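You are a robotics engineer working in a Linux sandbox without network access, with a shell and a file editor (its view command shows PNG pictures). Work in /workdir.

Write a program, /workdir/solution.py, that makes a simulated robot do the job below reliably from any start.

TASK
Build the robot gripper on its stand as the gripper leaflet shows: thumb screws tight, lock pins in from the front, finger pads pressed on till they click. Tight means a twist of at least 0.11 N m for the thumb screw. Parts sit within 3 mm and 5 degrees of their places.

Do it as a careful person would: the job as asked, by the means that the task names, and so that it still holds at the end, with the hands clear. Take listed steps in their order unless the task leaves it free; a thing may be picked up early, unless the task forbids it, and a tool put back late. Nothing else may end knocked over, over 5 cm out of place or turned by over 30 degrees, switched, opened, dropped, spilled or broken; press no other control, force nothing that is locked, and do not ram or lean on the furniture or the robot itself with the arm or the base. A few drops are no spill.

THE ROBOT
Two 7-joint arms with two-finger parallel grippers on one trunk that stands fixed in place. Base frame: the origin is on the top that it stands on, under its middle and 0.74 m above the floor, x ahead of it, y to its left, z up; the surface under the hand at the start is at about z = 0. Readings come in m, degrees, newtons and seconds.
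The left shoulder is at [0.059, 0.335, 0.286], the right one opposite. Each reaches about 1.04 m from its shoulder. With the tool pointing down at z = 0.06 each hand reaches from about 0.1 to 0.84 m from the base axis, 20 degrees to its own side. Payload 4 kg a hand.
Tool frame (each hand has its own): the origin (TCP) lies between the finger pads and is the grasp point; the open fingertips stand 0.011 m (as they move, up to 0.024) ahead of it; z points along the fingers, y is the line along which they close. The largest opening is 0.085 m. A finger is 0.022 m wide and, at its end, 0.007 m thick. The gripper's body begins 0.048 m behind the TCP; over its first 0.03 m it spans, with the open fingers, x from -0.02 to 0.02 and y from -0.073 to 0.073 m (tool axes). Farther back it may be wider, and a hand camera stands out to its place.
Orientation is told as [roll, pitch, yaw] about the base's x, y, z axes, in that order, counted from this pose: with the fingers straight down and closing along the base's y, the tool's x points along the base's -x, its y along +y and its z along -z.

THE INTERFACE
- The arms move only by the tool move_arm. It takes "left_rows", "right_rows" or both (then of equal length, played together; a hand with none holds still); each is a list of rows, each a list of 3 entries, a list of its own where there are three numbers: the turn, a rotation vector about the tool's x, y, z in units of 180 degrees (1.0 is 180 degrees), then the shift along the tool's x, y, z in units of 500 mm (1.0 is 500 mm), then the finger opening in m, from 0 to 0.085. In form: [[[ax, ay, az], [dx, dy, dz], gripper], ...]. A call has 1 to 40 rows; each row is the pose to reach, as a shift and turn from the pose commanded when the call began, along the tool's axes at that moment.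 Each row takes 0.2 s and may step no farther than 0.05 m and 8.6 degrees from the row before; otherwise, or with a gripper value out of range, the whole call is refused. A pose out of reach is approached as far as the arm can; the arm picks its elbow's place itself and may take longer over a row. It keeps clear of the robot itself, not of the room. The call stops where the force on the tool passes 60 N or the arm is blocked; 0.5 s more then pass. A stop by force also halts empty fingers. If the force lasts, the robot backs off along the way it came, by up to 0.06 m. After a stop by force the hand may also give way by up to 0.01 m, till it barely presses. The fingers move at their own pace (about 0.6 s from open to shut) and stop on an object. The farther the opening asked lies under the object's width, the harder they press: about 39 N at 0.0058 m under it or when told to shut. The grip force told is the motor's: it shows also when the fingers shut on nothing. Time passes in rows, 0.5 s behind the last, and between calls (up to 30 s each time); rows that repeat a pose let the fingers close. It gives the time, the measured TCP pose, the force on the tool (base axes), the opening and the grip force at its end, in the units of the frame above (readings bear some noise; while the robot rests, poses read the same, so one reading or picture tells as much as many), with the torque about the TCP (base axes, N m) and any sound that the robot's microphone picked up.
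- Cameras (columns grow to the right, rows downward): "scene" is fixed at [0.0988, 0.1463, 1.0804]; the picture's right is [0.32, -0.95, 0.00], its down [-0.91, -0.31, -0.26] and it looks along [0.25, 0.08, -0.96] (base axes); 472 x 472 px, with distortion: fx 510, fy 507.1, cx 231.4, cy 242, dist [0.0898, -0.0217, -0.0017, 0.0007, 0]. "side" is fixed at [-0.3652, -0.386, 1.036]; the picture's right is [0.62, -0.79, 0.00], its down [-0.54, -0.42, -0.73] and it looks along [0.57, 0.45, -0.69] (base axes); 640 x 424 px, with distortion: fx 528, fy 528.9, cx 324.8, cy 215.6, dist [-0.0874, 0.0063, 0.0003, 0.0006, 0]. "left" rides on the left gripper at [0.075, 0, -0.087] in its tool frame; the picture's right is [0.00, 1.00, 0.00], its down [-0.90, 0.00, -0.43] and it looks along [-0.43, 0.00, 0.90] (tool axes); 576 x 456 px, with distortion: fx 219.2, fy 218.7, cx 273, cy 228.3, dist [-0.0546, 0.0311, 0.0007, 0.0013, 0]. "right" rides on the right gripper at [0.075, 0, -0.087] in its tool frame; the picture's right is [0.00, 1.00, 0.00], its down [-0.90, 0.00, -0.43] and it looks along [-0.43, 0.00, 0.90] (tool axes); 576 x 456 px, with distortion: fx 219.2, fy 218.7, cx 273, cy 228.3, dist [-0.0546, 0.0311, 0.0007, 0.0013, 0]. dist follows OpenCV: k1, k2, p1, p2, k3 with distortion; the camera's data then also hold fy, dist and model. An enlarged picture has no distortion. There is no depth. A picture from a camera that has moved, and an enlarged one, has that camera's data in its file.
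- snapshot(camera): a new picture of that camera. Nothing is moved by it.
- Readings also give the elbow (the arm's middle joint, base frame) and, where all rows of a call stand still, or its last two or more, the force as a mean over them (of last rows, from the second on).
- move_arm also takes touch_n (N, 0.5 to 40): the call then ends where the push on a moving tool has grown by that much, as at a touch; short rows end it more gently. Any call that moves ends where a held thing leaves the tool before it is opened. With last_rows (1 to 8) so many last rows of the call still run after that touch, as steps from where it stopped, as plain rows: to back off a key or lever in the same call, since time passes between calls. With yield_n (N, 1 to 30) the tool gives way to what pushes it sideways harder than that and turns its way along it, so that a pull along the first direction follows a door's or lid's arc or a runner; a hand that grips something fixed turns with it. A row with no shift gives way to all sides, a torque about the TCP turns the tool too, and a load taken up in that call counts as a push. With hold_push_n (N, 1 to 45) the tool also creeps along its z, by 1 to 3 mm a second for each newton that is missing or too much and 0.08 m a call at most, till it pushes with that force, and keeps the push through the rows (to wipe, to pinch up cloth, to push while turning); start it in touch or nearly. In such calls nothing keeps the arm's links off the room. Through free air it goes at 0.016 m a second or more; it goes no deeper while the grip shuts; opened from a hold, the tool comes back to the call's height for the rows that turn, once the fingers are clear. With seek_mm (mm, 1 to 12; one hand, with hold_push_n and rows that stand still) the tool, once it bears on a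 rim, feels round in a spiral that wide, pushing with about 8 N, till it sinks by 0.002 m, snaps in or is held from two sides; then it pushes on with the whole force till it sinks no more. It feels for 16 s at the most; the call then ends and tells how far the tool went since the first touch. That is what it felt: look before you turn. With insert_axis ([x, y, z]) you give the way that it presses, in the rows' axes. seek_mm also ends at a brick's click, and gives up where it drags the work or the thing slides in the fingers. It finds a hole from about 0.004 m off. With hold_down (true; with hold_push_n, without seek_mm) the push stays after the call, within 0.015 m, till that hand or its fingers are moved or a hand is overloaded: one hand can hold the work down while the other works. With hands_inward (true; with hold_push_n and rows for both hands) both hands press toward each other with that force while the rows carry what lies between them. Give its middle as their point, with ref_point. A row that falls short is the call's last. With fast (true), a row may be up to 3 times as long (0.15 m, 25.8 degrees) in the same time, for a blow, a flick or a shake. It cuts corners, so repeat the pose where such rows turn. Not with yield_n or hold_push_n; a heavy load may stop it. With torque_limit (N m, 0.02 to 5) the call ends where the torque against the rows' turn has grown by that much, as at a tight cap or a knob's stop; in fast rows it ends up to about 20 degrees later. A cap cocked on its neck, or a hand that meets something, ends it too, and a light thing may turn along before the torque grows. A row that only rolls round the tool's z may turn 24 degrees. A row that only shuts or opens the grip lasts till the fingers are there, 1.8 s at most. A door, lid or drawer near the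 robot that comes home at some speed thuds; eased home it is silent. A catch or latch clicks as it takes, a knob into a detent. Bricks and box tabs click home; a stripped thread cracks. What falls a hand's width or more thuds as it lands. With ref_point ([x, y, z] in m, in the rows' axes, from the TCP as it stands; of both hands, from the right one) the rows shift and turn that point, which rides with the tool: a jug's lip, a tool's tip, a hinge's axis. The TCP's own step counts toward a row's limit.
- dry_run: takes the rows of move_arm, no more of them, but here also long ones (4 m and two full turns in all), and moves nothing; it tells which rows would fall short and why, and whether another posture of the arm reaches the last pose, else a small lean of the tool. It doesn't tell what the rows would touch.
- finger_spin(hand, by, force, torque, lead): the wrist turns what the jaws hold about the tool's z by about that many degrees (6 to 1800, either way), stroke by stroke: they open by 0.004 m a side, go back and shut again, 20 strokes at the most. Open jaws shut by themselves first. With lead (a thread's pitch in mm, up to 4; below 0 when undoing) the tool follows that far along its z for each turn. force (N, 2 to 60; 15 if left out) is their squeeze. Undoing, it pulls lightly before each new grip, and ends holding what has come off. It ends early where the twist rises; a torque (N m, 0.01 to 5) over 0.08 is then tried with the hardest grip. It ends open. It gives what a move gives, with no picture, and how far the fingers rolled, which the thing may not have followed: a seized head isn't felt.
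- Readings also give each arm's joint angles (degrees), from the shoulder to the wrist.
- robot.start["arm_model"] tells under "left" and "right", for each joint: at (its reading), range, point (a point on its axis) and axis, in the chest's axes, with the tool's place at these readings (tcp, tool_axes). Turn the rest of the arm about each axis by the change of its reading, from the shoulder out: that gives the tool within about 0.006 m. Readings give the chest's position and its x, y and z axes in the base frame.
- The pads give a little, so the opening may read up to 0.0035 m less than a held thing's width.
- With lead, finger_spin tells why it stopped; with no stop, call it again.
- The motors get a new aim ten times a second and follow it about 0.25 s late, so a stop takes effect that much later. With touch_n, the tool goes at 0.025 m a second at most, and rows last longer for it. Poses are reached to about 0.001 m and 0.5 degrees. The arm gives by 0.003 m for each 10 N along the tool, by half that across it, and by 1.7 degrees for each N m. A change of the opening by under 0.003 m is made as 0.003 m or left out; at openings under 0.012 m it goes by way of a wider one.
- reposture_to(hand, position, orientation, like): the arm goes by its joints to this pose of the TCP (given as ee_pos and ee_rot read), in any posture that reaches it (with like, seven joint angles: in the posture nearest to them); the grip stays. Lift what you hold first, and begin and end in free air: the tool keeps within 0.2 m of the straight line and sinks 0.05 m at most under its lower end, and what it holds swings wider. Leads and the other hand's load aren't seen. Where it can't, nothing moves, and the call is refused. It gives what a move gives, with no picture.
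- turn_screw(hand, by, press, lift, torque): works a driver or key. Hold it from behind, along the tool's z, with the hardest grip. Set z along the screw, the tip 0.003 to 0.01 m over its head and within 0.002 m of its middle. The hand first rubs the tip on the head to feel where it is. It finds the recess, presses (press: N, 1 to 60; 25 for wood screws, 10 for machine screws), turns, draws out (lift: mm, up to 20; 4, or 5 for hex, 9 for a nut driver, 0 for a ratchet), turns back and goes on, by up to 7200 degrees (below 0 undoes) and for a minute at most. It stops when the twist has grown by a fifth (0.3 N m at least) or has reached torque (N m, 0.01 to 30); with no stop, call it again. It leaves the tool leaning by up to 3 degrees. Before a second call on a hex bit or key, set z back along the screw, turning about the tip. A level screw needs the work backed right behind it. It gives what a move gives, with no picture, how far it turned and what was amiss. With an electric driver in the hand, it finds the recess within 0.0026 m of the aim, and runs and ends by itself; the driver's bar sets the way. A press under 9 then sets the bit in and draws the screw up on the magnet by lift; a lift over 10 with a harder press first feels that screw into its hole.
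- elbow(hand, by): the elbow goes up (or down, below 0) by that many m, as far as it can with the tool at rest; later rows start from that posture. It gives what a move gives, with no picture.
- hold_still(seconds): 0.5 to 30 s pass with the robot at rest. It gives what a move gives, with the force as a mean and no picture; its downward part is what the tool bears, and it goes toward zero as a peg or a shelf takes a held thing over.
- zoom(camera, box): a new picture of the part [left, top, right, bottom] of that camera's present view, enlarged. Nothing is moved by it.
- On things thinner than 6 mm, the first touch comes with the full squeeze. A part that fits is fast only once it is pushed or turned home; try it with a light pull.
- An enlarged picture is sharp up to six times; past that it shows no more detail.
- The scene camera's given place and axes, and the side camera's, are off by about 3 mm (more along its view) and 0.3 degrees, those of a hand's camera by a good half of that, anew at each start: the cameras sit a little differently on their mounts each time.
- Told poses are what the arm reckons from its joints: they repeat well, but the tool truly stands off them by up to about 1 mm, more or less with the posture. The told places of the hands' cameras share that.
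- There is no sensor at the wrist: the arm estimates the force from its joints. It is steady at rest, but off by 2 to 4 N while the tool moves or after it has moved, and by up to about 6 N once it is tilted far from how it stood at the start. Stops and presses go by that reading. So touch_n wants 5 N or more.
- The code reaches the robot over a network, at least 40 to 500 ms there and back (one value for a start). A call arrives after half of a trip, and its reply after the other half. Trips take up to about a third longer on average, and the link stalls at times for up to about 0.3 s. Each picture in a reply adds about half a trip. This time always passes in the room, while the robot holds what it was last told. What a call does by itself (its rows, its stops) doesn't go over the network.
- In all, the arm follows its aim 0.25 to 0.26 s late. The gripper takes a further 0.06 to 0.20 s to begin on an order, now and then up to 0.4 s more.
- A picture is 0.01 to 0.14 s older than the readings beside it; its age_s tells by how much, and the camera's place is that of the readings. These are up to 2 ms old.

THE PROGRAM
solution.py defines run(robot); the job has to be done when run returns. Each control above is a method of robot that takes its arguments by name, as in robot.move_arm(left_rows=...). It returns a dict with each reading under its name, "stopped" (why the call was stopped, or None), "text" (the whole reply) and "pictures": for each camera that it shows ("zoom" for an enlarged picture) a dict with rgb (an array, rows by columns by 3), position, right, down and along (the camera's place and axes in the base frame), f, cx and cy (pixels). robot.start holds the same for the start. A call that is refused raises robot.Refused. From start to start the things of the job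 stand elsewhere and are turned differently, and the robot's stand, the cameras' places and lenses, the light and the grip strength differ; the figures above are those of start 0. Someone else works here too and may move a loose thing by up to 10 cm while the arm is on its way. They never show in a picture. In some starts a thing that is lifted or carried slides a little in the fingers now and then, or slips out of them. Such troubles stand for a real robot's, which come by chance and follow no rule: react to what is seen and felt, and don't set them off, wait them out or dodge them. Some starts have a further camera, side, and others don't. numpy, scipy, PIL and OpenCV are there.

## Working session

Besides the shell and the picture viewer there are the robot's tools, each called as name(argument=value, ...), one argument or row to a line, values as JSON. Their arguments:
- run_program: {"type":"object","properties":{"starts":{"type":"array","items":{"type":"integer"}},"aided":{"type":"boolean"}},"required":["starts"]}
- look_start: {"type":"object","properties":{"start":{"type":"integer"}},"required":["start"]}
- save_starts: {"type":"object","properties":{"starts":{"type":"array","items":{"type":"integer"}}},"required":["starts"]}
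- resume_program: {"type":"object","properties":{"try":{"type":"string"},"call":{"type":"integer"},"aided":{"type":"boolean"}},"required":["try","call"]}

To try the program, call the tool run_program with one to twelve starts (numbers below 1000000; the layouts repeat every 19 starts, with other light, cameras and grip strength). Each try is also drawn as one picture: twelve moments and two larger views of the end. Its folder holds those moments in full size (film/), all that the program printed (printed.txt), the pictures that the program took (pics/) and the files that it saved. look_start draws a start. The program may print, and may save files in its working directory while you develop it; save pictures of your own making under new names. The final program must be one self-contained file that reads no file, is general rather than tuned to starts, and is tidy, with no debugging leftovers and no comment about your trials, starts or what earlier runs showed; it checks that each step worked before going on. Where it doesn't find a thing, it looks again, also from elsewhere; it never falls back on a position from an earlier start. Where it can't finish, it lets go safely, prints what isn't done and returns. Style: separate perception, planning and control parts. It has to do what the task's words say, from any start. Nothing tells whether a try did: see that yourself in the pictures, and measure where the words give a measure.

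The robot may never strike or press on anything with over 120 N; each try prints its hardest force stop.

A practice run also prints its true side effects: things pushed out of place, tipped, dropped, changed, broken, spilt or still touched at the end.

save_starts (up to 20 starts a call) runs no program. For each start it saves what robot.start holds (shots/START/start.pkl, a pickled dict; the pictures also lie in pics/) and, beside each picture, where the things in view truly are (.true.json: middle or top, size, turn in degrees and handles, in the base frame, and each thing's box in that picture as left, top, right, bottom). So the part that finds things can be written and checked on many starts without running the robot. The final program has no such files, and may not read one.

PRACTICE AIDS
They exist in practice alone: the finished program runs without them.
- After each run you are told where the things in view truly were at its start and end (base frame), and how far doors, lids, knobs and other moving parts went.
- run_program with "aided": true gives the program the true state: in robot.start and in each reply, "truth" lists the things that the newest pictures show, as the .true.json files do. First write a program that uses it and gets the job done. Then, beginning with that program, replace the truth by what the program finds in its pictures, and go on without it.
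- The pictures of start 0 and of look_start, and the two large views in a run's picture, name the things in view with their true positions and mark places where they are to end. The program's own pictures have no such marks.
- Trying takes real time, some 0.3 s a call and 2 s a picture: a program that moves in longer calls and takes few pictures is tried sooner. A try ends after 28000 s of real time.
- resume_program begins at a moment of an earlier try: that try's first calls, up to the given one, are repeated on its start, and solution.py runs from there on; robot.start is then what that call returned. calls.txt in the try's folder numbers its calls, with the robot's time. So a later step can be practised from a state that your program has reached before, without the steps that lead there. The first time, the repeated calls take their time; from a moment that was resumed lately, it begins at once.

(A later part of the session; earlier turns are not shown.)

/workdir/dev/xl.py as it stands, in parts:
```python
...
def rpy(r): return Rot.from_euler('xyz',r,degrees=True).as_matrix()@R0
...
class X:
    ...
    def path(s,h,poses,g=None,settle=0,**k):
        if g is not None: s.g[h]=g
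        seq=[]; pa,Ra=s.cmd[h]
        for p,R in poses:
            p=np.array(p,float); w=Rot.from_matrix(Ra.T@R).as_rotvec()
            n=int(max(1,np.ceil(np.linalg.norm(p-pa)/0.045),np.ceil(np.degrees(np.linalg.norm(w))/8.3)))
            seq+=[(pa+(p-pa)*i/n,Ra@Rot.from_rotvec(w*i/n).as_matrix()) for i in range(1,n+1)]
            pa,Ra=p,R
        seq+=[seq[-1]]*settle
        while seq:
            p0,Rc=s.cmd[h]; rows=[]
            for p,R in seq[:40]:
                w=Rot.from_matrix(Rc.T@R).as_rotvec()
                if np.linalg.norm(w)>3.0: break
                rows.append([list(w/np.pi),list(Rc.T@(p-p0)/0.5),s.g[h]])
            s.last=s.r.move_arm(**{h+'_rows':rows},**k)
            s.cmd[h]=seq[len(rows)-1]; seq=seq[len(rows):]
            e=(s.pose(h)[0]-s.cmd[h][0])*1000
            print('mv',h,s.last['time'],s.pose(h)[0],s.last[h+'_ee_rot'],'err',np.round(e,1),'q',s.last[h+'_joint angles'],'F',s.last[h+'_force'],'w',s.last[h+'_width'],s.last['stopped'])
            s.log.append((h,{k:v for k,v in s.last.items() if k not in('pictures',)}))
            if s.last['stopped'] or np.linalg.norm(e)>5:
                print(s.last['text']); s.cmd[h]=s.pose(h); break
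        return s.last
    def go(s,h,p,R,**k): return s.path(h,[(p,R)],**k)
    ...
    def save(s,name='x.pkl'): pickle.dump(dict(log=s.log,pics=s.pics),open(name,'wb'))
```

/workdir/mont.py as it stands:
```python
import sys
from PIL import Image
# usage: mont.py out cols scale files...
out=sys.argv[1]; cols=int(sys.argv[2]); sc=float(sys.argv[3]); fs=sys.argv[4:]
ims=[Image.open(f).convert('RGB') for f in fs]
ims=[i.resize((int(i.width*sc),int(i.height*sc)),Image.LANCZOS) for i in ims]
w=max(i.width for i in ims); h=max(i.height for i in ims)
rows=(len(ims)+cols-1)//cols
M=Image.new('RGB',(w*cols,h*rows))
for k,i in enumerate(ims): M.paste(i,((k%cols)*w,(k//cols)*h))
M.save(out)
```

```bash
cd /workdir; d=$(ls -d runs/* | tail -1); cat $d/printed.txt | cut -c1-220; ls $d/pics | grep png | tr '\n' ' '
```

```text
mv left 2.7 [0.4209 0.3495 0.3299] [-0.1, -0.1, 0.0] err [ 0.9 -0.5 -0.1] q [-38.7, 10.7, -42.5, 93.4, 7.3, 78.6, 175.3] F [0.4, -0.5, 1.6] w 0.0853 None
mv right 7.6 [ 0.3958 -0.11    0.1506] [-0.1, -0.1, -0.1] err [-0.7 -0.   0.2] q [75.6, 35.0, 63.6, 110.0, -36.9, 58.6, -175.6] F [0.5, -0.7, -0.2] w 0.0853 None
mv right 10.4 [ 0.3736 -0.1334  0.1498] [0.2, 0.1, -42.8] err [23.6 23.1 -0.6] q [75.3, 84.6, 124.0, 115.9, -68.6, 117.5, -175.2] F [-0.6, 2.5, 0.7] w 0.0853 None
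time: 10.4
left_ee_pos: [0.421, 0.3496, 0.3298]
left_ee_rot: [0.0, 0.0, 0.1]
left_force: [0.2, -1.2, 1.3]
left_ft_torque: [0.18, 0.02, -0.06]
left_width: 0.0853
left_gripper_force: 0.1
left_joint angles: [-38.5, 10.8, -42.3, 93.4, 7.4, 78.7, 175.2]
left_elbow: [0.1139, 0.382, 0.7001]
right_ee_pos: [0.3736, -0.1334, 0.1498]
right_ee_rot: [0.2, 0.1, -42.8]
right_force: [-0.6, 2.5, 0.7]
right_ft_torque: [-0.29, 0.13, -0.04]
right_width: 0.0853
right_gripper_force: 0.0
right_joint angles: [75.3, 84.6, 124.0, 115.9, -68.6, 117.5, -175.2]
right_elbow: [0.1809, 0.072, 0.3201]
right hand out of reach, approached as far as the arm can: row 6 (row 6: joint 6, 7 at its end (1 is at the shoulder); short by 0.004 m and 6.0 degrees)
right joints allow a turn about the tool's z of: [0.0, -360.0]
chest position: [0.0001, -0.0, 0.2857]
chest axes: [[1.0, 0.0, 0.0], [0.0, 1.0, 0.0], [0.0, 0.0, 1.0]]
mv right 11.9 [ 0.3731 -0.1343  0.1499] [0.2, 0.3, -43.3] err [ 69.6 -24.3  -0.5] q [75.2, 84.5, 123.9, 116.1, -68.4, 117.5, -175.4] F [-0.2, 2.5, 0.8] w 0.0853 None
time: 11.9
left_ee_pos: [0.421, 0.3496, 0.3298]
left_ee_rot: [0.0, 0.0, 0.1]
left_force: [0.2, -1.1, 1.3]
left_ft_torque: [0.17, 0.03, -0.06]
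left_width: 0.0853
left_gripper_force: 0.2
left_joint angles: [-38.5, 10.8, -42.3, 93.4, 7.4, 78.7, 175.2]
left_elbow: [0.1139, 0.382, 0.7001]
right_ee_pos: [0.3731, -0.1343, 0.1499]
right_ee_rot: [0.2, 0.3, -43.3]
right_force: [-0.2, 2.5, 0.8]
right_ft_torque: [-0.29, 0.08, -0.07]
right_width: 0.0853
right_gripper_force: 0.1
right_joint angles: [75.2, 84.5, 123.9, 116.1, -68.4, 117.5, -175.4]
right_elbow: [0.1819, 0.071, 0.3209]
right hand out of reach, approached as far as the arm can: row 1 (row 1: joint 6, 7 at its end (1 is at the shoulder); short by 0.004 m and 8.0 degrees)
right joints allow a turn about the tool's z of: [0.0, -360.0]
chest position: [0.0001, -0.0, 0.2857]
chest axes: [[1.0, 0.0, 0.0], [0.0, 1.0, 0.0], [0.0, 0.0, 1.0]]
mv right 17.3 [ 0.3493 -0.064   0.1506] [-0.1, 0.0, 89.9] err [-0.7 -0.5  0.2] q [92.8, 61.6, 99.1, 111.9, -60.4, 87.2, -69.5] F [0.5, -1.0, 0.7] w 0.0853 None
mv right 20.8 [ 0.2992 -0.2003  0.2508] [0.1, 0.3, -179.6] err [-0.8 -0.3  0.8] q [111.5, 25.7, 111.7, 120.4, -25.1, 71.2, 11.2] F [0.2, 0.5, 0.1] w 0.0853 None
mv right 23.0 [ 0.3008 -0.2772  0.1326] [0.3, 0.2, -179.8] err [-0.2 -0.2  0.1] q [75.5, 22.6, 81.5, 137.9, -33.1, 43.4, 30.7] F [-0.5, 0.2, 1.6] w 0.0853 None
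mv right 27.1 [ 0.3495 -0.3254  0.1325] [0.2, -0.1, -89.8] err [ 0.5 -0.4 -0. ] q [39.4, 17.1, 47.7, 130.7, -20.1, 39.1, 113.0] F [-1.1, 1.5, 0.9] w 0.0853 None
mv right 31.3 [ 0.3973 -0.2776  0.1331] [-0.1, -0.1, 0.0] err [ 0.3 -0.6  0.6] q [13.6, 19.1, 6.0, 120.9, -2.8, 40.0, 174.3] F [-1.7, 0.0, 0.2] w 0.0853 None
mv right 33.9 [ 0.2572 -0.3028  0.1167] [-0.1, -0.1, 0.0] err [ 0.2 -0.8  0.2] q [1.8, 7.2, -6.5, 144.8, 2.0, 28.0, 170.0] F [-0.3, -0.7, -0.7] w 0.0853 None
mv right 38.1 [ 0.2463 -0.315   0.1178] [-0.4, 0.0, -24.5] err [37.3 35.   1.3] q [-59.0, 30.8, -86.6, 144.9, 47.6, 44.3, 90.3] F [-0.5, 1.2, 1.2] w 0.0853 None
time: 38.1
left_ee_pos: [0.4209, 0.3497, 0.3298]
left_ee_rot: [0.0, 0.0, 0.1]
left_force: [-0.1, -0.8, 1.4]
left_ft_torque: [0.12, -0.03, -0.06]
left_width: 0.0853
left_gripper_force: 0.0
left_joint angles: [-38.5, 10.8, -42.3, 93.4, 7.4, 78.7, 175.2]
left_elbow: [0.1139, 0.382, 0.7001]
right_ee_pos: [0.2463, -0.315, 0.1178]
right_ee_rot: [-0.4, 0.0, -24.5]
right_force: [-0.5, 1.2, 1.2]
right_ft_torque: [-0.19, -0.04, -0.12]
right_width: 0.0853
right_gripper_force: 0.1
right_joint angles: [-59.0, 30.8, -86.6, 144.9, 47.6, 44.3, 90.3]
right_elbow: [0.1579, -0.5161, 0.6501]
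right hand out of reach, approached as far as the arm can: row 4 (row 4: joint 4 at its end (1 is at the shoulder); short by 0.008 m and 8.0 degrees)
right joints allow a turn about the tool's z of: [310.0, -120.0]
chest position: [0.0001, -0.0, 0.2857]
chest axes: [[1.0, 0.0, 0.0], [0.0, 1.0, 0.0], [0.0, 0.0, 1.0]]
mv right 39.8 [ 0.2428 -0.3152  0.1193] [-0.4, 0.3, -32.5] err [ 81.8 -13.2   2.8] q [-60.1, 30.6, -87.6, 145.0, 46.4, 44.6, 83.2] F [0.5, 0.3, -0.2] w 0.0853 None
time: 39.8
left_ee_pos: [0.421, 0.3496, 0.3298]
left_ee_rot: [0.0, 0.0, 0.1]
left_force: [-0.1, -1.1, 1.3]
left_ft_torque: [0.18, -0.01, -0.06]
left_width: 0.0853
left_gripper_force: 0.1
left_joint angles: [-38.5, 10.8, -42.3, 93.4, 7.4, 78.7, 175.2]
left_elbow: [0.1139, 0.382, 0.7001]
right_ee_pos: [0.2428, -0.3152, 0.1193]
right_ee_rot: [-0.4, 0.3, -32.5]
right_force: [0.5, 0.3, -0.2]
right_ft_torque: [0.03, 0.22, -0.17]
right_width: 0.0853
right_gripper_force: 0.1
right_joint angles: [-60.1, 30.6, -87.6, 145.0, 46.4, 44.6, 83.2]
right_elbow: [0.1541, -0.5172, 0.6508]
right hand out of reach, approached as far as the arm can: row 2 (row 2: joint 4 at its end (1 is at the shoulder); short by 0.006 m and 8.0 degrees)
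right joints allow a turn about the tool's z of: [300.0, -130.0]
chest position: [0.0001, -0.0, 0.2857]
chest axes: [[1.0, 0.0, 0.0], [0.0, 1.0, 0.0], [0.0, 0.0, 1.0]]
mv right 42.3 [ 0.2398 -0.3492  0.1211] [-0.7, 0.4, -76.4] err [14.8 80.8  0.6] q [-72.2, 29.7, -87.7, 145.0, 44.6, 44.0, 52.7] F [-0.3, 0.1, 0.2] w 0.0853 None
time: 42.3
left_ee_pos: [0.421, 0.3496, 0.3298]
left_ee_rot: [0.0, 0.0, 0.0]
left_force: [-0.1, -1.0, 1.6]
left_ft_torque: [0.16, -0.02, -0.06]
left_width: 0.0853
left_gripper_force: 0.0
left_joint angles: [-38.5, 10.8, -42.3, 93.4, 7.4, 78.7, 175.2]
left_elbow: [0.1139, 0.382, 0.7001]
right_ee_pos: [0.2398, -0.3492, 0.1211]
right_ee_rot: [-0.7, 0.4, -76.4]
right_force: [-0.3, 0.1, 0.2]
right_ft_torque: [0.06, 0.25, -0.04]
right_width: 0.0853
right_gripper_force: 0.0
right_joint angles: [-72.2, 29.7, -87.7, 145.0, 44.6, 44.0, 52.7]
right_elbow: [0.111, -0.5269, 0.6551]
right hand out of reach, approached as far as the arm can: row 6 (row 6: joint 4 at its end (1 is at the shoulder); short by 0.005 m and 5.0 degrees)
right joints allow a turn about the tool's z of: [270.0, -150.0]
chest position: [0.0001, -0.0, 0.2857]
chest axes: [[1.0, 0.0, 0.0], [0.0, 1.0, 0.0], [0.0, 0.0, 1.0]]
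mv right 44.8 [ 0.273  -0.4777  0.1203] [-0.1, 0.0, -89.7] err [ 0.   0.3 -0.2] q [-90.5, 38.4, -80.5, 133.6, 51.0, 52.1, 65.6] F [0.0, 1.4, 0.0] w 0.0853 None
mv right 48.9 [ 0.3212 -0.4295  0.1205] [0.0, 0.1, -0.1] err [ 0.2  0.5 -0. ] q [-74.8, 55.7, -93.2, 130.4, 60.8, 70.8, 128.5] F [-0.8, -0.8, 0.5] w 0.0853 None
mv right 51.3 [ 0.3835 -0.4045  0.109 ] [-0.1, 0.1, -0.1] err [-0.5  0.5 -0.5] q [-62.7, 57.9, -86.9, 122.4, 63.3, 71.2, 125.7] F [-1.3, -1.0, 1.1] w 0.0853 None
mv right 55.4 [ 0.3358 -0.4528  0.1093] [0.0, -0.1, -89.9] err [-0.2  0.2 -0.2] q [-73.6, 41.2, -73.2, 127.6, 52.7, 52.5, 56.9] F [-0.3, 0.1, -0.2] w 0.0853 None
mv right 59.4 [ 0.2878 -0.405   0.1097] [0.2, -0.3, -179.9] err [-0.2  0.   0.2] q [-60.4, 20.7, -52.3, 137.8, 31.2, 33.3, -16.8] F [1.7, 0.3, 1.1] w 0.0853 None
mv right 62.7 [ 0.2241 -0.429   0.1099] [-0.1, -0.2, 179.9] err [63.1 23.   0.4] q [-92.1, 36.0, -86.7, 145.0, 53.0, 47.1, -36.3] F [0.3, 0.2, 0.2] w 0.0853 None
time: 62.7
left_ee_pos: [0.4209, 0.3497, 0.3297]
left_ee_rot: [0.0, 0.0, 0.0]
left_force: [1.0, -0.8, 0.4]
left_ft_torque: [0.14, 0.15, -0.05]
left_width: 0.0853
left_gripper_force: 0.0
left_joint angles: [-38.5, 10.8, -42.3, 93.4, 7.4, 78.7, 175.2]
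left_elbow: [0.1139, 0.382, 0.7001]
right_ee_pos: [0.2241, -0.429, 0.1099]
right_ee_rot: [-0.1, -0.2, 179.9]
right_force: [0.3, 0.2, 0.2]
right_ft_torque: [0.17, 0.09, -0.15]
right_width: 0.0853
right_gripper_force: 0.1
right_joint angles: [-92.1, 36.0, -86.7, 145.0, 53.0, 47.1, -36.3]
right_elbow: [0.0399, -0.571, 0.63]
right hand out of reach, approached as far as the arm can: row 3 (row 3: joint 4 at its end (1 is at the shoulder); short by 0.033 m and 0.0 degrees)
right joints allow a turn about the tool's z of: [180.0, -230.0]
chest position: [0.0001, -0.0, 0.2857]
chest axes: [[1.0, 0.0, 0.0], [0.0, 1.0, 0.0], [0.0, 0.0, 1.0]]
mv right 66.7 [ 0.209  -0.5005  0.1102] [0.1, -0.1, -90.0] err [-0.  -0.5  0.7] q [-102.4, 63.5, -103.6, 139.9, 62.9, 78.1, 52.2] F [-0.2, 0.4, 0.3] w 0.0853 None
mv right 70.8 [ 0.2575 -0.4522  0.1103] [0.0, 0.2, 0.1] err [ 0.5 -0.2  0.8] q [-79.9, 75.6, -112.5, 138.8, 63.5, 93.3, 117.5] F [-0.8, -0.6, -0.3] w 0.0853 None
mv right 74.1 [ 0.2582 -0.138   0.1083] [-0.1, 0.1, 0.0] err [-0.8  0.  -0.2] q [-9.4, 55.2, -90.3, 131.8, 62.3, 67.8, 63.0] F [-0.4, -0.5, 0.6] w 0.0853 None
mv right 78.4 [ 0.2101 -0.1862  0.1084] [-0.2, -0.1, -89.8] err [-0.9 -0.2 -0.1] q [-14.2, 31.0, -77.8, 142.7, 48.9, 41.7, -12.2] F [1.1, 0.7, 0.5] w 0.0853 None
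mv right 82.6 [ 0.1623 -0.139   0.1081] [0.3, -0.1, -179.8] err [-0.7 -1.  -0.4] q [21.0, 16.8, -48.5, 141.6, 25.9, 29.8, -91.0] F [-0.1, 0.4, 0.8] w 0.0853 None
000_left.png 000_right.png 000_scene.png 000_side.png 002_scene.png 003_left.png 004_right.png 005_zoom.png 007_zoom.png 010_zoom.png 012_zoom.png 015_zoom.png 019_zoom.png 021_zoom.png 024_zoom.png 026_zoom.png 029_zoom.png 031_zoom.png 033_zoom.png 036_zoom.png 038_zoom.png 041_zoom.png 043_zoom.png 046_zoom.png 048_zoom.png 051_zoom.png 053_zoom.png 056_zoom.png 058_zoom.png 061_zoom.png 
```

```bash
cd /workdir; d=runs/004_start9/pics; python3 mont.py tmp/a.png 2 1.6 $d/0{07,10,12,15}_zoom.png;  python3 mont.py tmp/b.png 3 1.1 $d/0{19,21,24,26,29,31,33,36,38}_zoom.png;  python3 mont.py tmp/c.png 3 1.1 $d/0{41,43,46,48,51,53,56,58,61}_zoom.png
```

```text
(no output)
```

View /workdir/tmp/a.png

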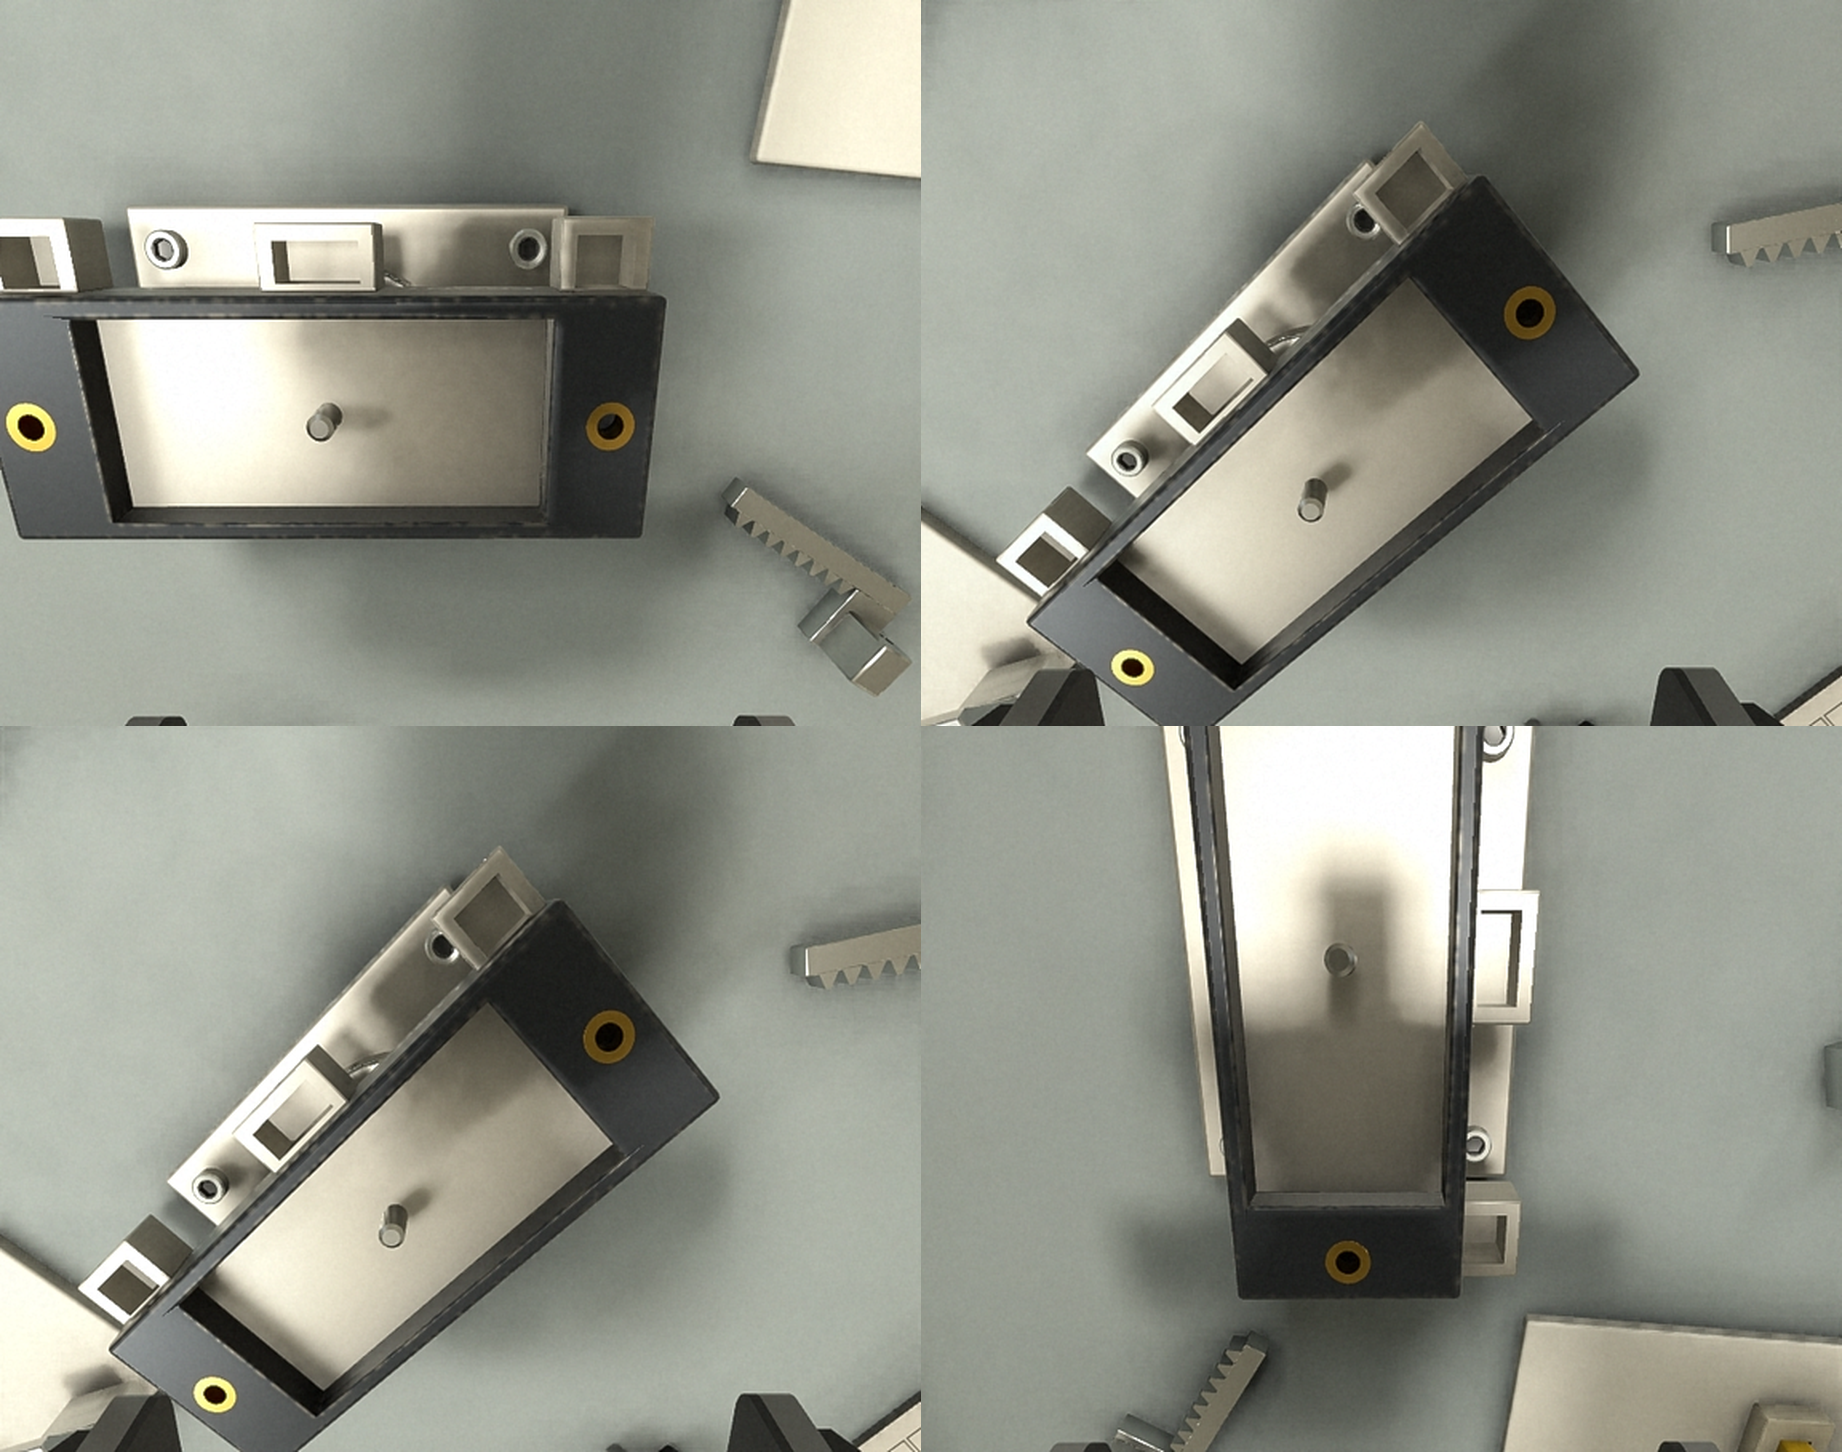

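View /workdir/tmp/b.png

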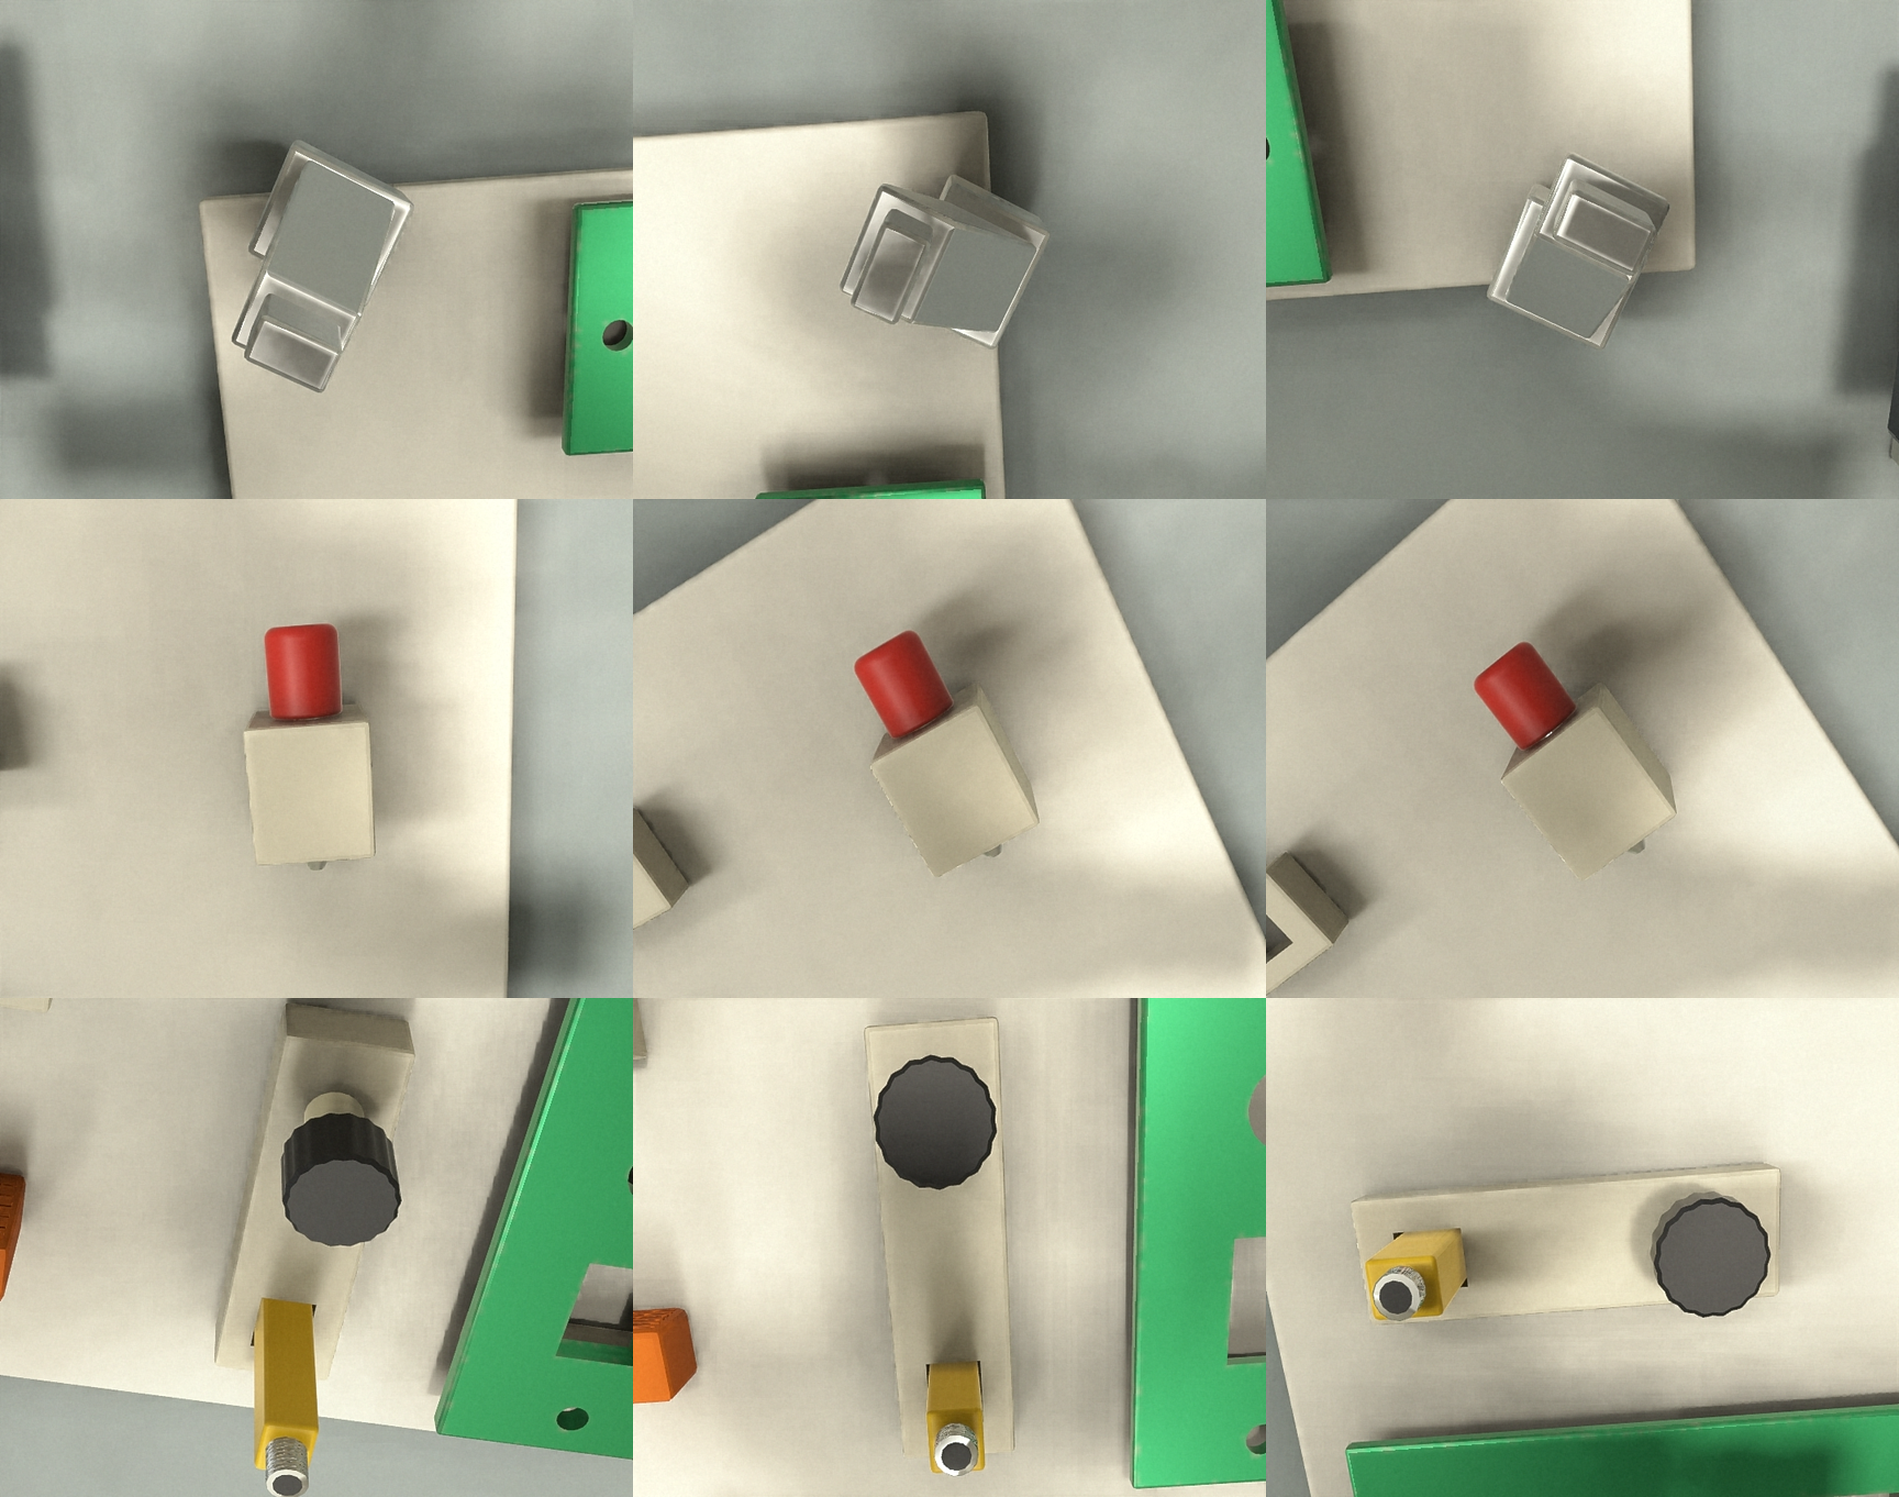

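View /workdir/tmp/c.png

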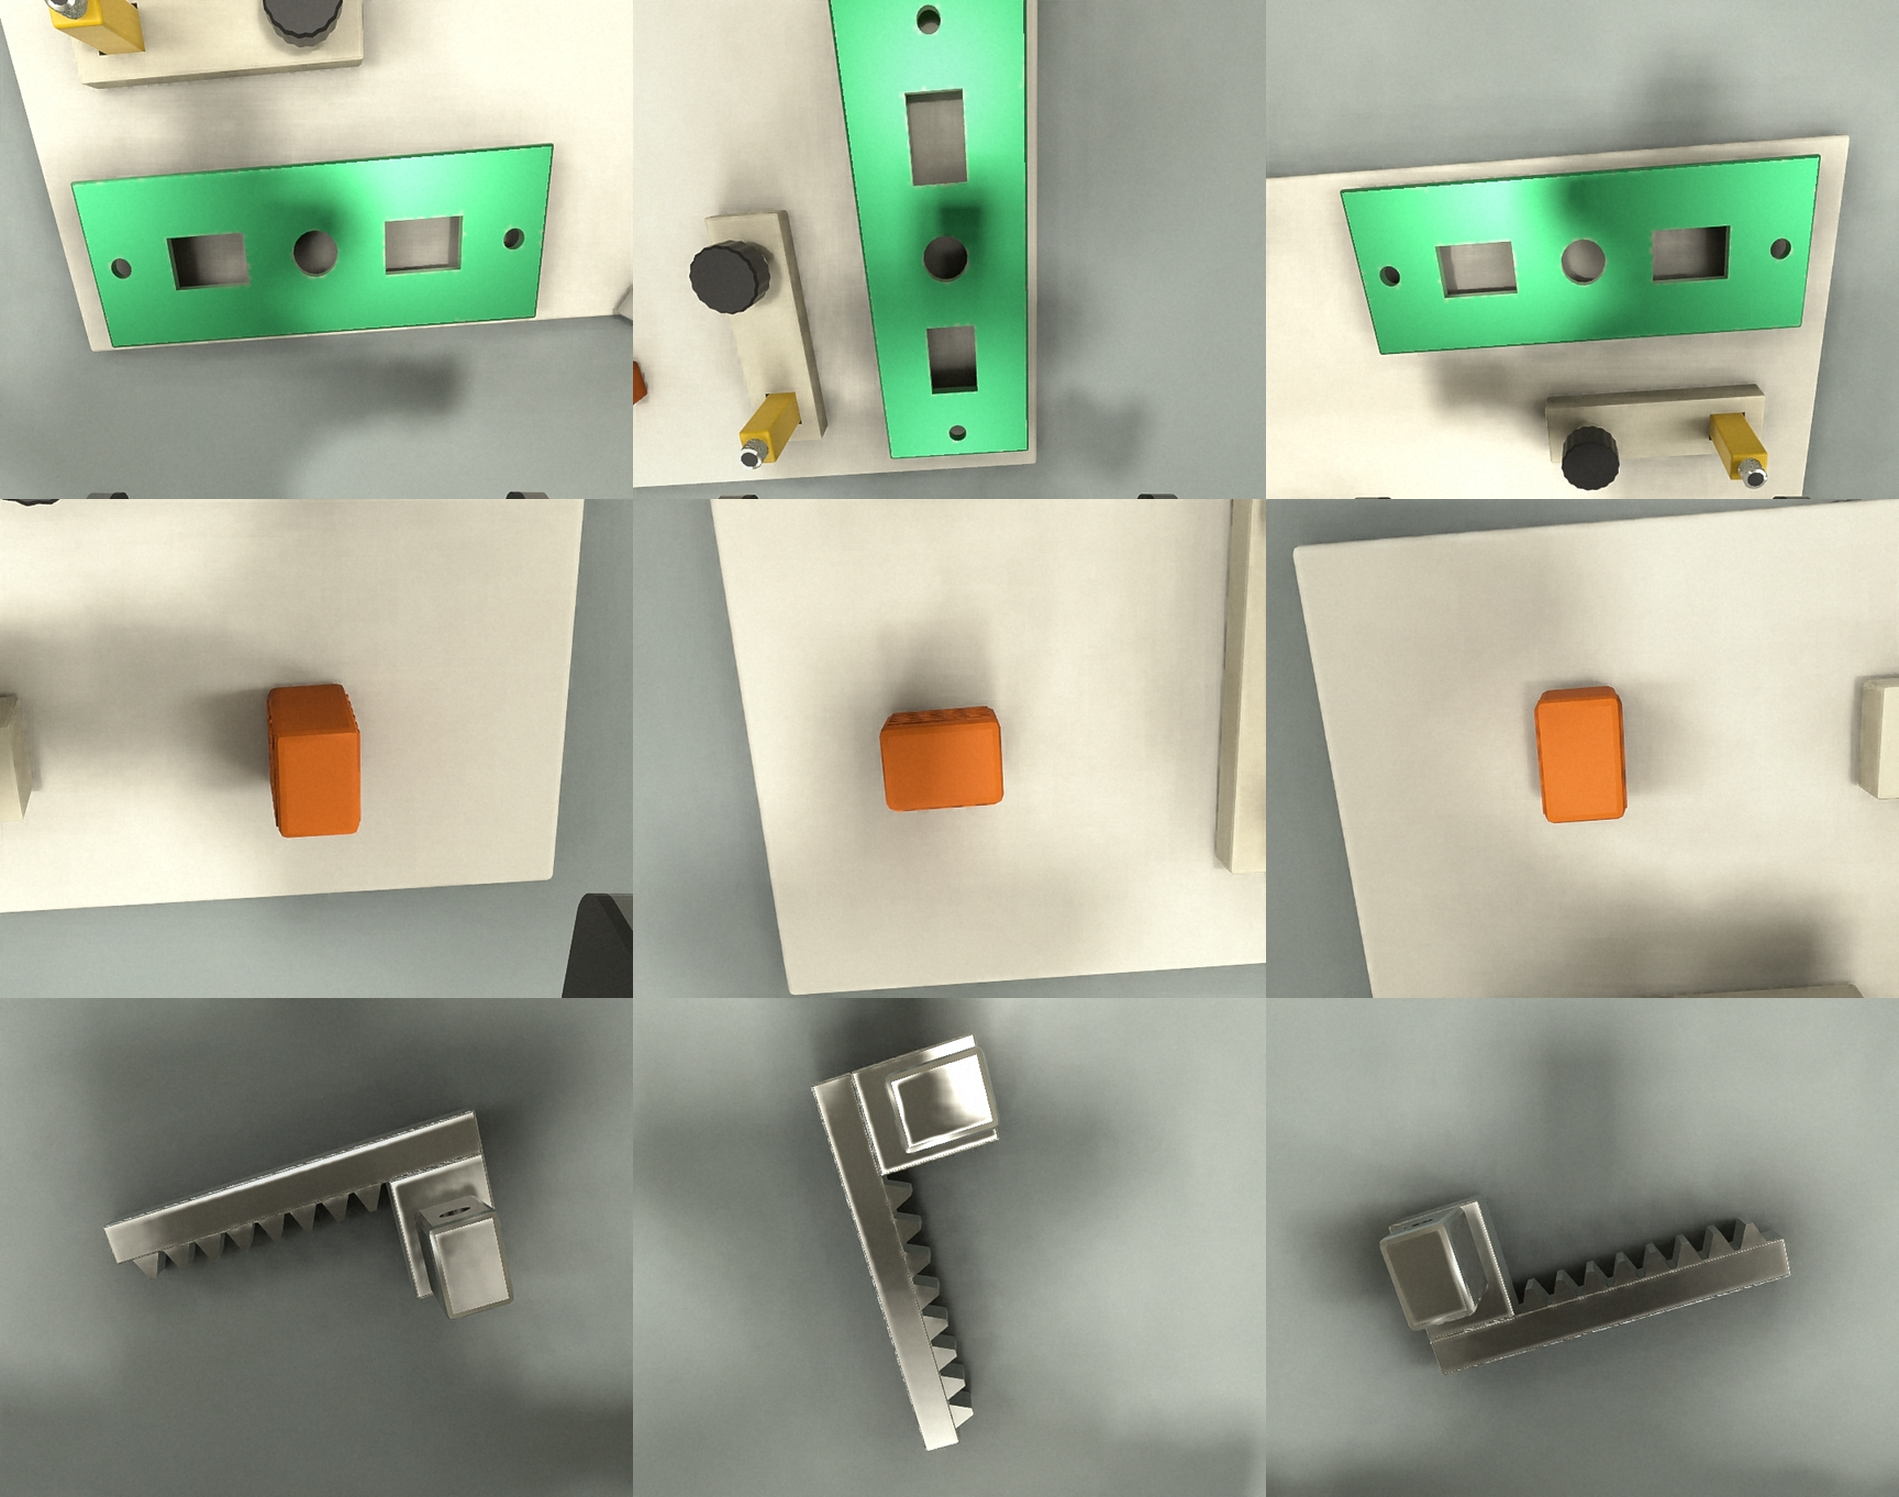

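```bash
cd /workdir; cat > solution.py <<'E'
import sys; sys.path.insert(0,'/workdir/dev')
from xl import *
def run(robot):
    x=X(robot); h='right'
    x.log.append((h,{k:v for k,v in robot.start.items() if k!='pictures'}))
    P=np.array([0.36,-0.05,0.25])
    x.go(h,P,rpy([0,0,0]))
    for yaw in (-40,-80,-120,-160,-200,-240,-200,-160,-120):
        x.go(h,P,rpy([0,0,yaw]))
    for p in ([0.36,0.1,0.25],[0.36,-0.05,0.25],[0.36,-0.2,0.25],[0.36,-0.35,0.25],[0.36,-0.2,0.25],[0.36,-0.05,0.25],[0.36,-0.05,0.15],[0.25,-0.05,0.15],[0.36,-0.05,0.25]):
        x.go(h,p,rpy([0,0,-120]))
    for r in ([30,0,-120],[0,0,-120],[0,30,-120],[0,0,-120]):
        x.go(h,P,rpy(r))
    for i in range(3):
        r=robot.hold_still(seconds=1); print(r['time'],r[h+'_ee_pos'],r[h+'_ee_rot'],r[h+'_joint angles'])
    # fast rows
    for k,(w,d) in enumerate((([0,0,100],[0,0,0]),([0,0,-100],[0,0,0]),([0,0,0],[0,0.28,0]),([0,0,0],[0,-0.28,0]))):
        n=4
        rows=[[list(np.array(w)*i/n/180),list(np.array(d)*i/n/0.5),0.085] for i in range(1,n+1)]
        t=time.time(); r=robot.move_arm(right_rows=rows,fast=True); print('fast',time.time()-t,r['time'],r[h+'_ee_pos'],r[h+'_ee_rot'],r[h+'_joint angles'],r['stopped'])
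        r=robot.hold_still(seconds=0.5); print(r['time'],r[h+'_ee_pos'],r[h+'_ee_rot'],r[h+'_joint angles'])
    q=np.array(r[h+'_joint angles'])
    for pos,ori,like in (([0.36,-0.05,0.22],[0,0,-120],q),([0.36,-0.2,0.22],[0,0,-120],q),([0.36,-0.2,0.22],[0,0,-30],q+[0,0,0,0,0,0,90]),([0.36,-0.2,0.22],[0,0,-30],[25,15,0,105,0,60,90])):
        t=time.time(); r=robot.reposture_to(hand=h,position=pos,orientation=ori,like=[float(v) for v in like]); print('rep',time.time()-t,r['time'],r[h+'_ee_pos'],r[h+'_ee_rot'],r[h+'_joint angles'],r['stopped'])
    print(r['text'])
    t=time.time(); r=robot.elbow(hand=h,by=-0.05); print('elbow',time.time()-t,r['text'])
    x.save()
E
```

```text
(no output)
```

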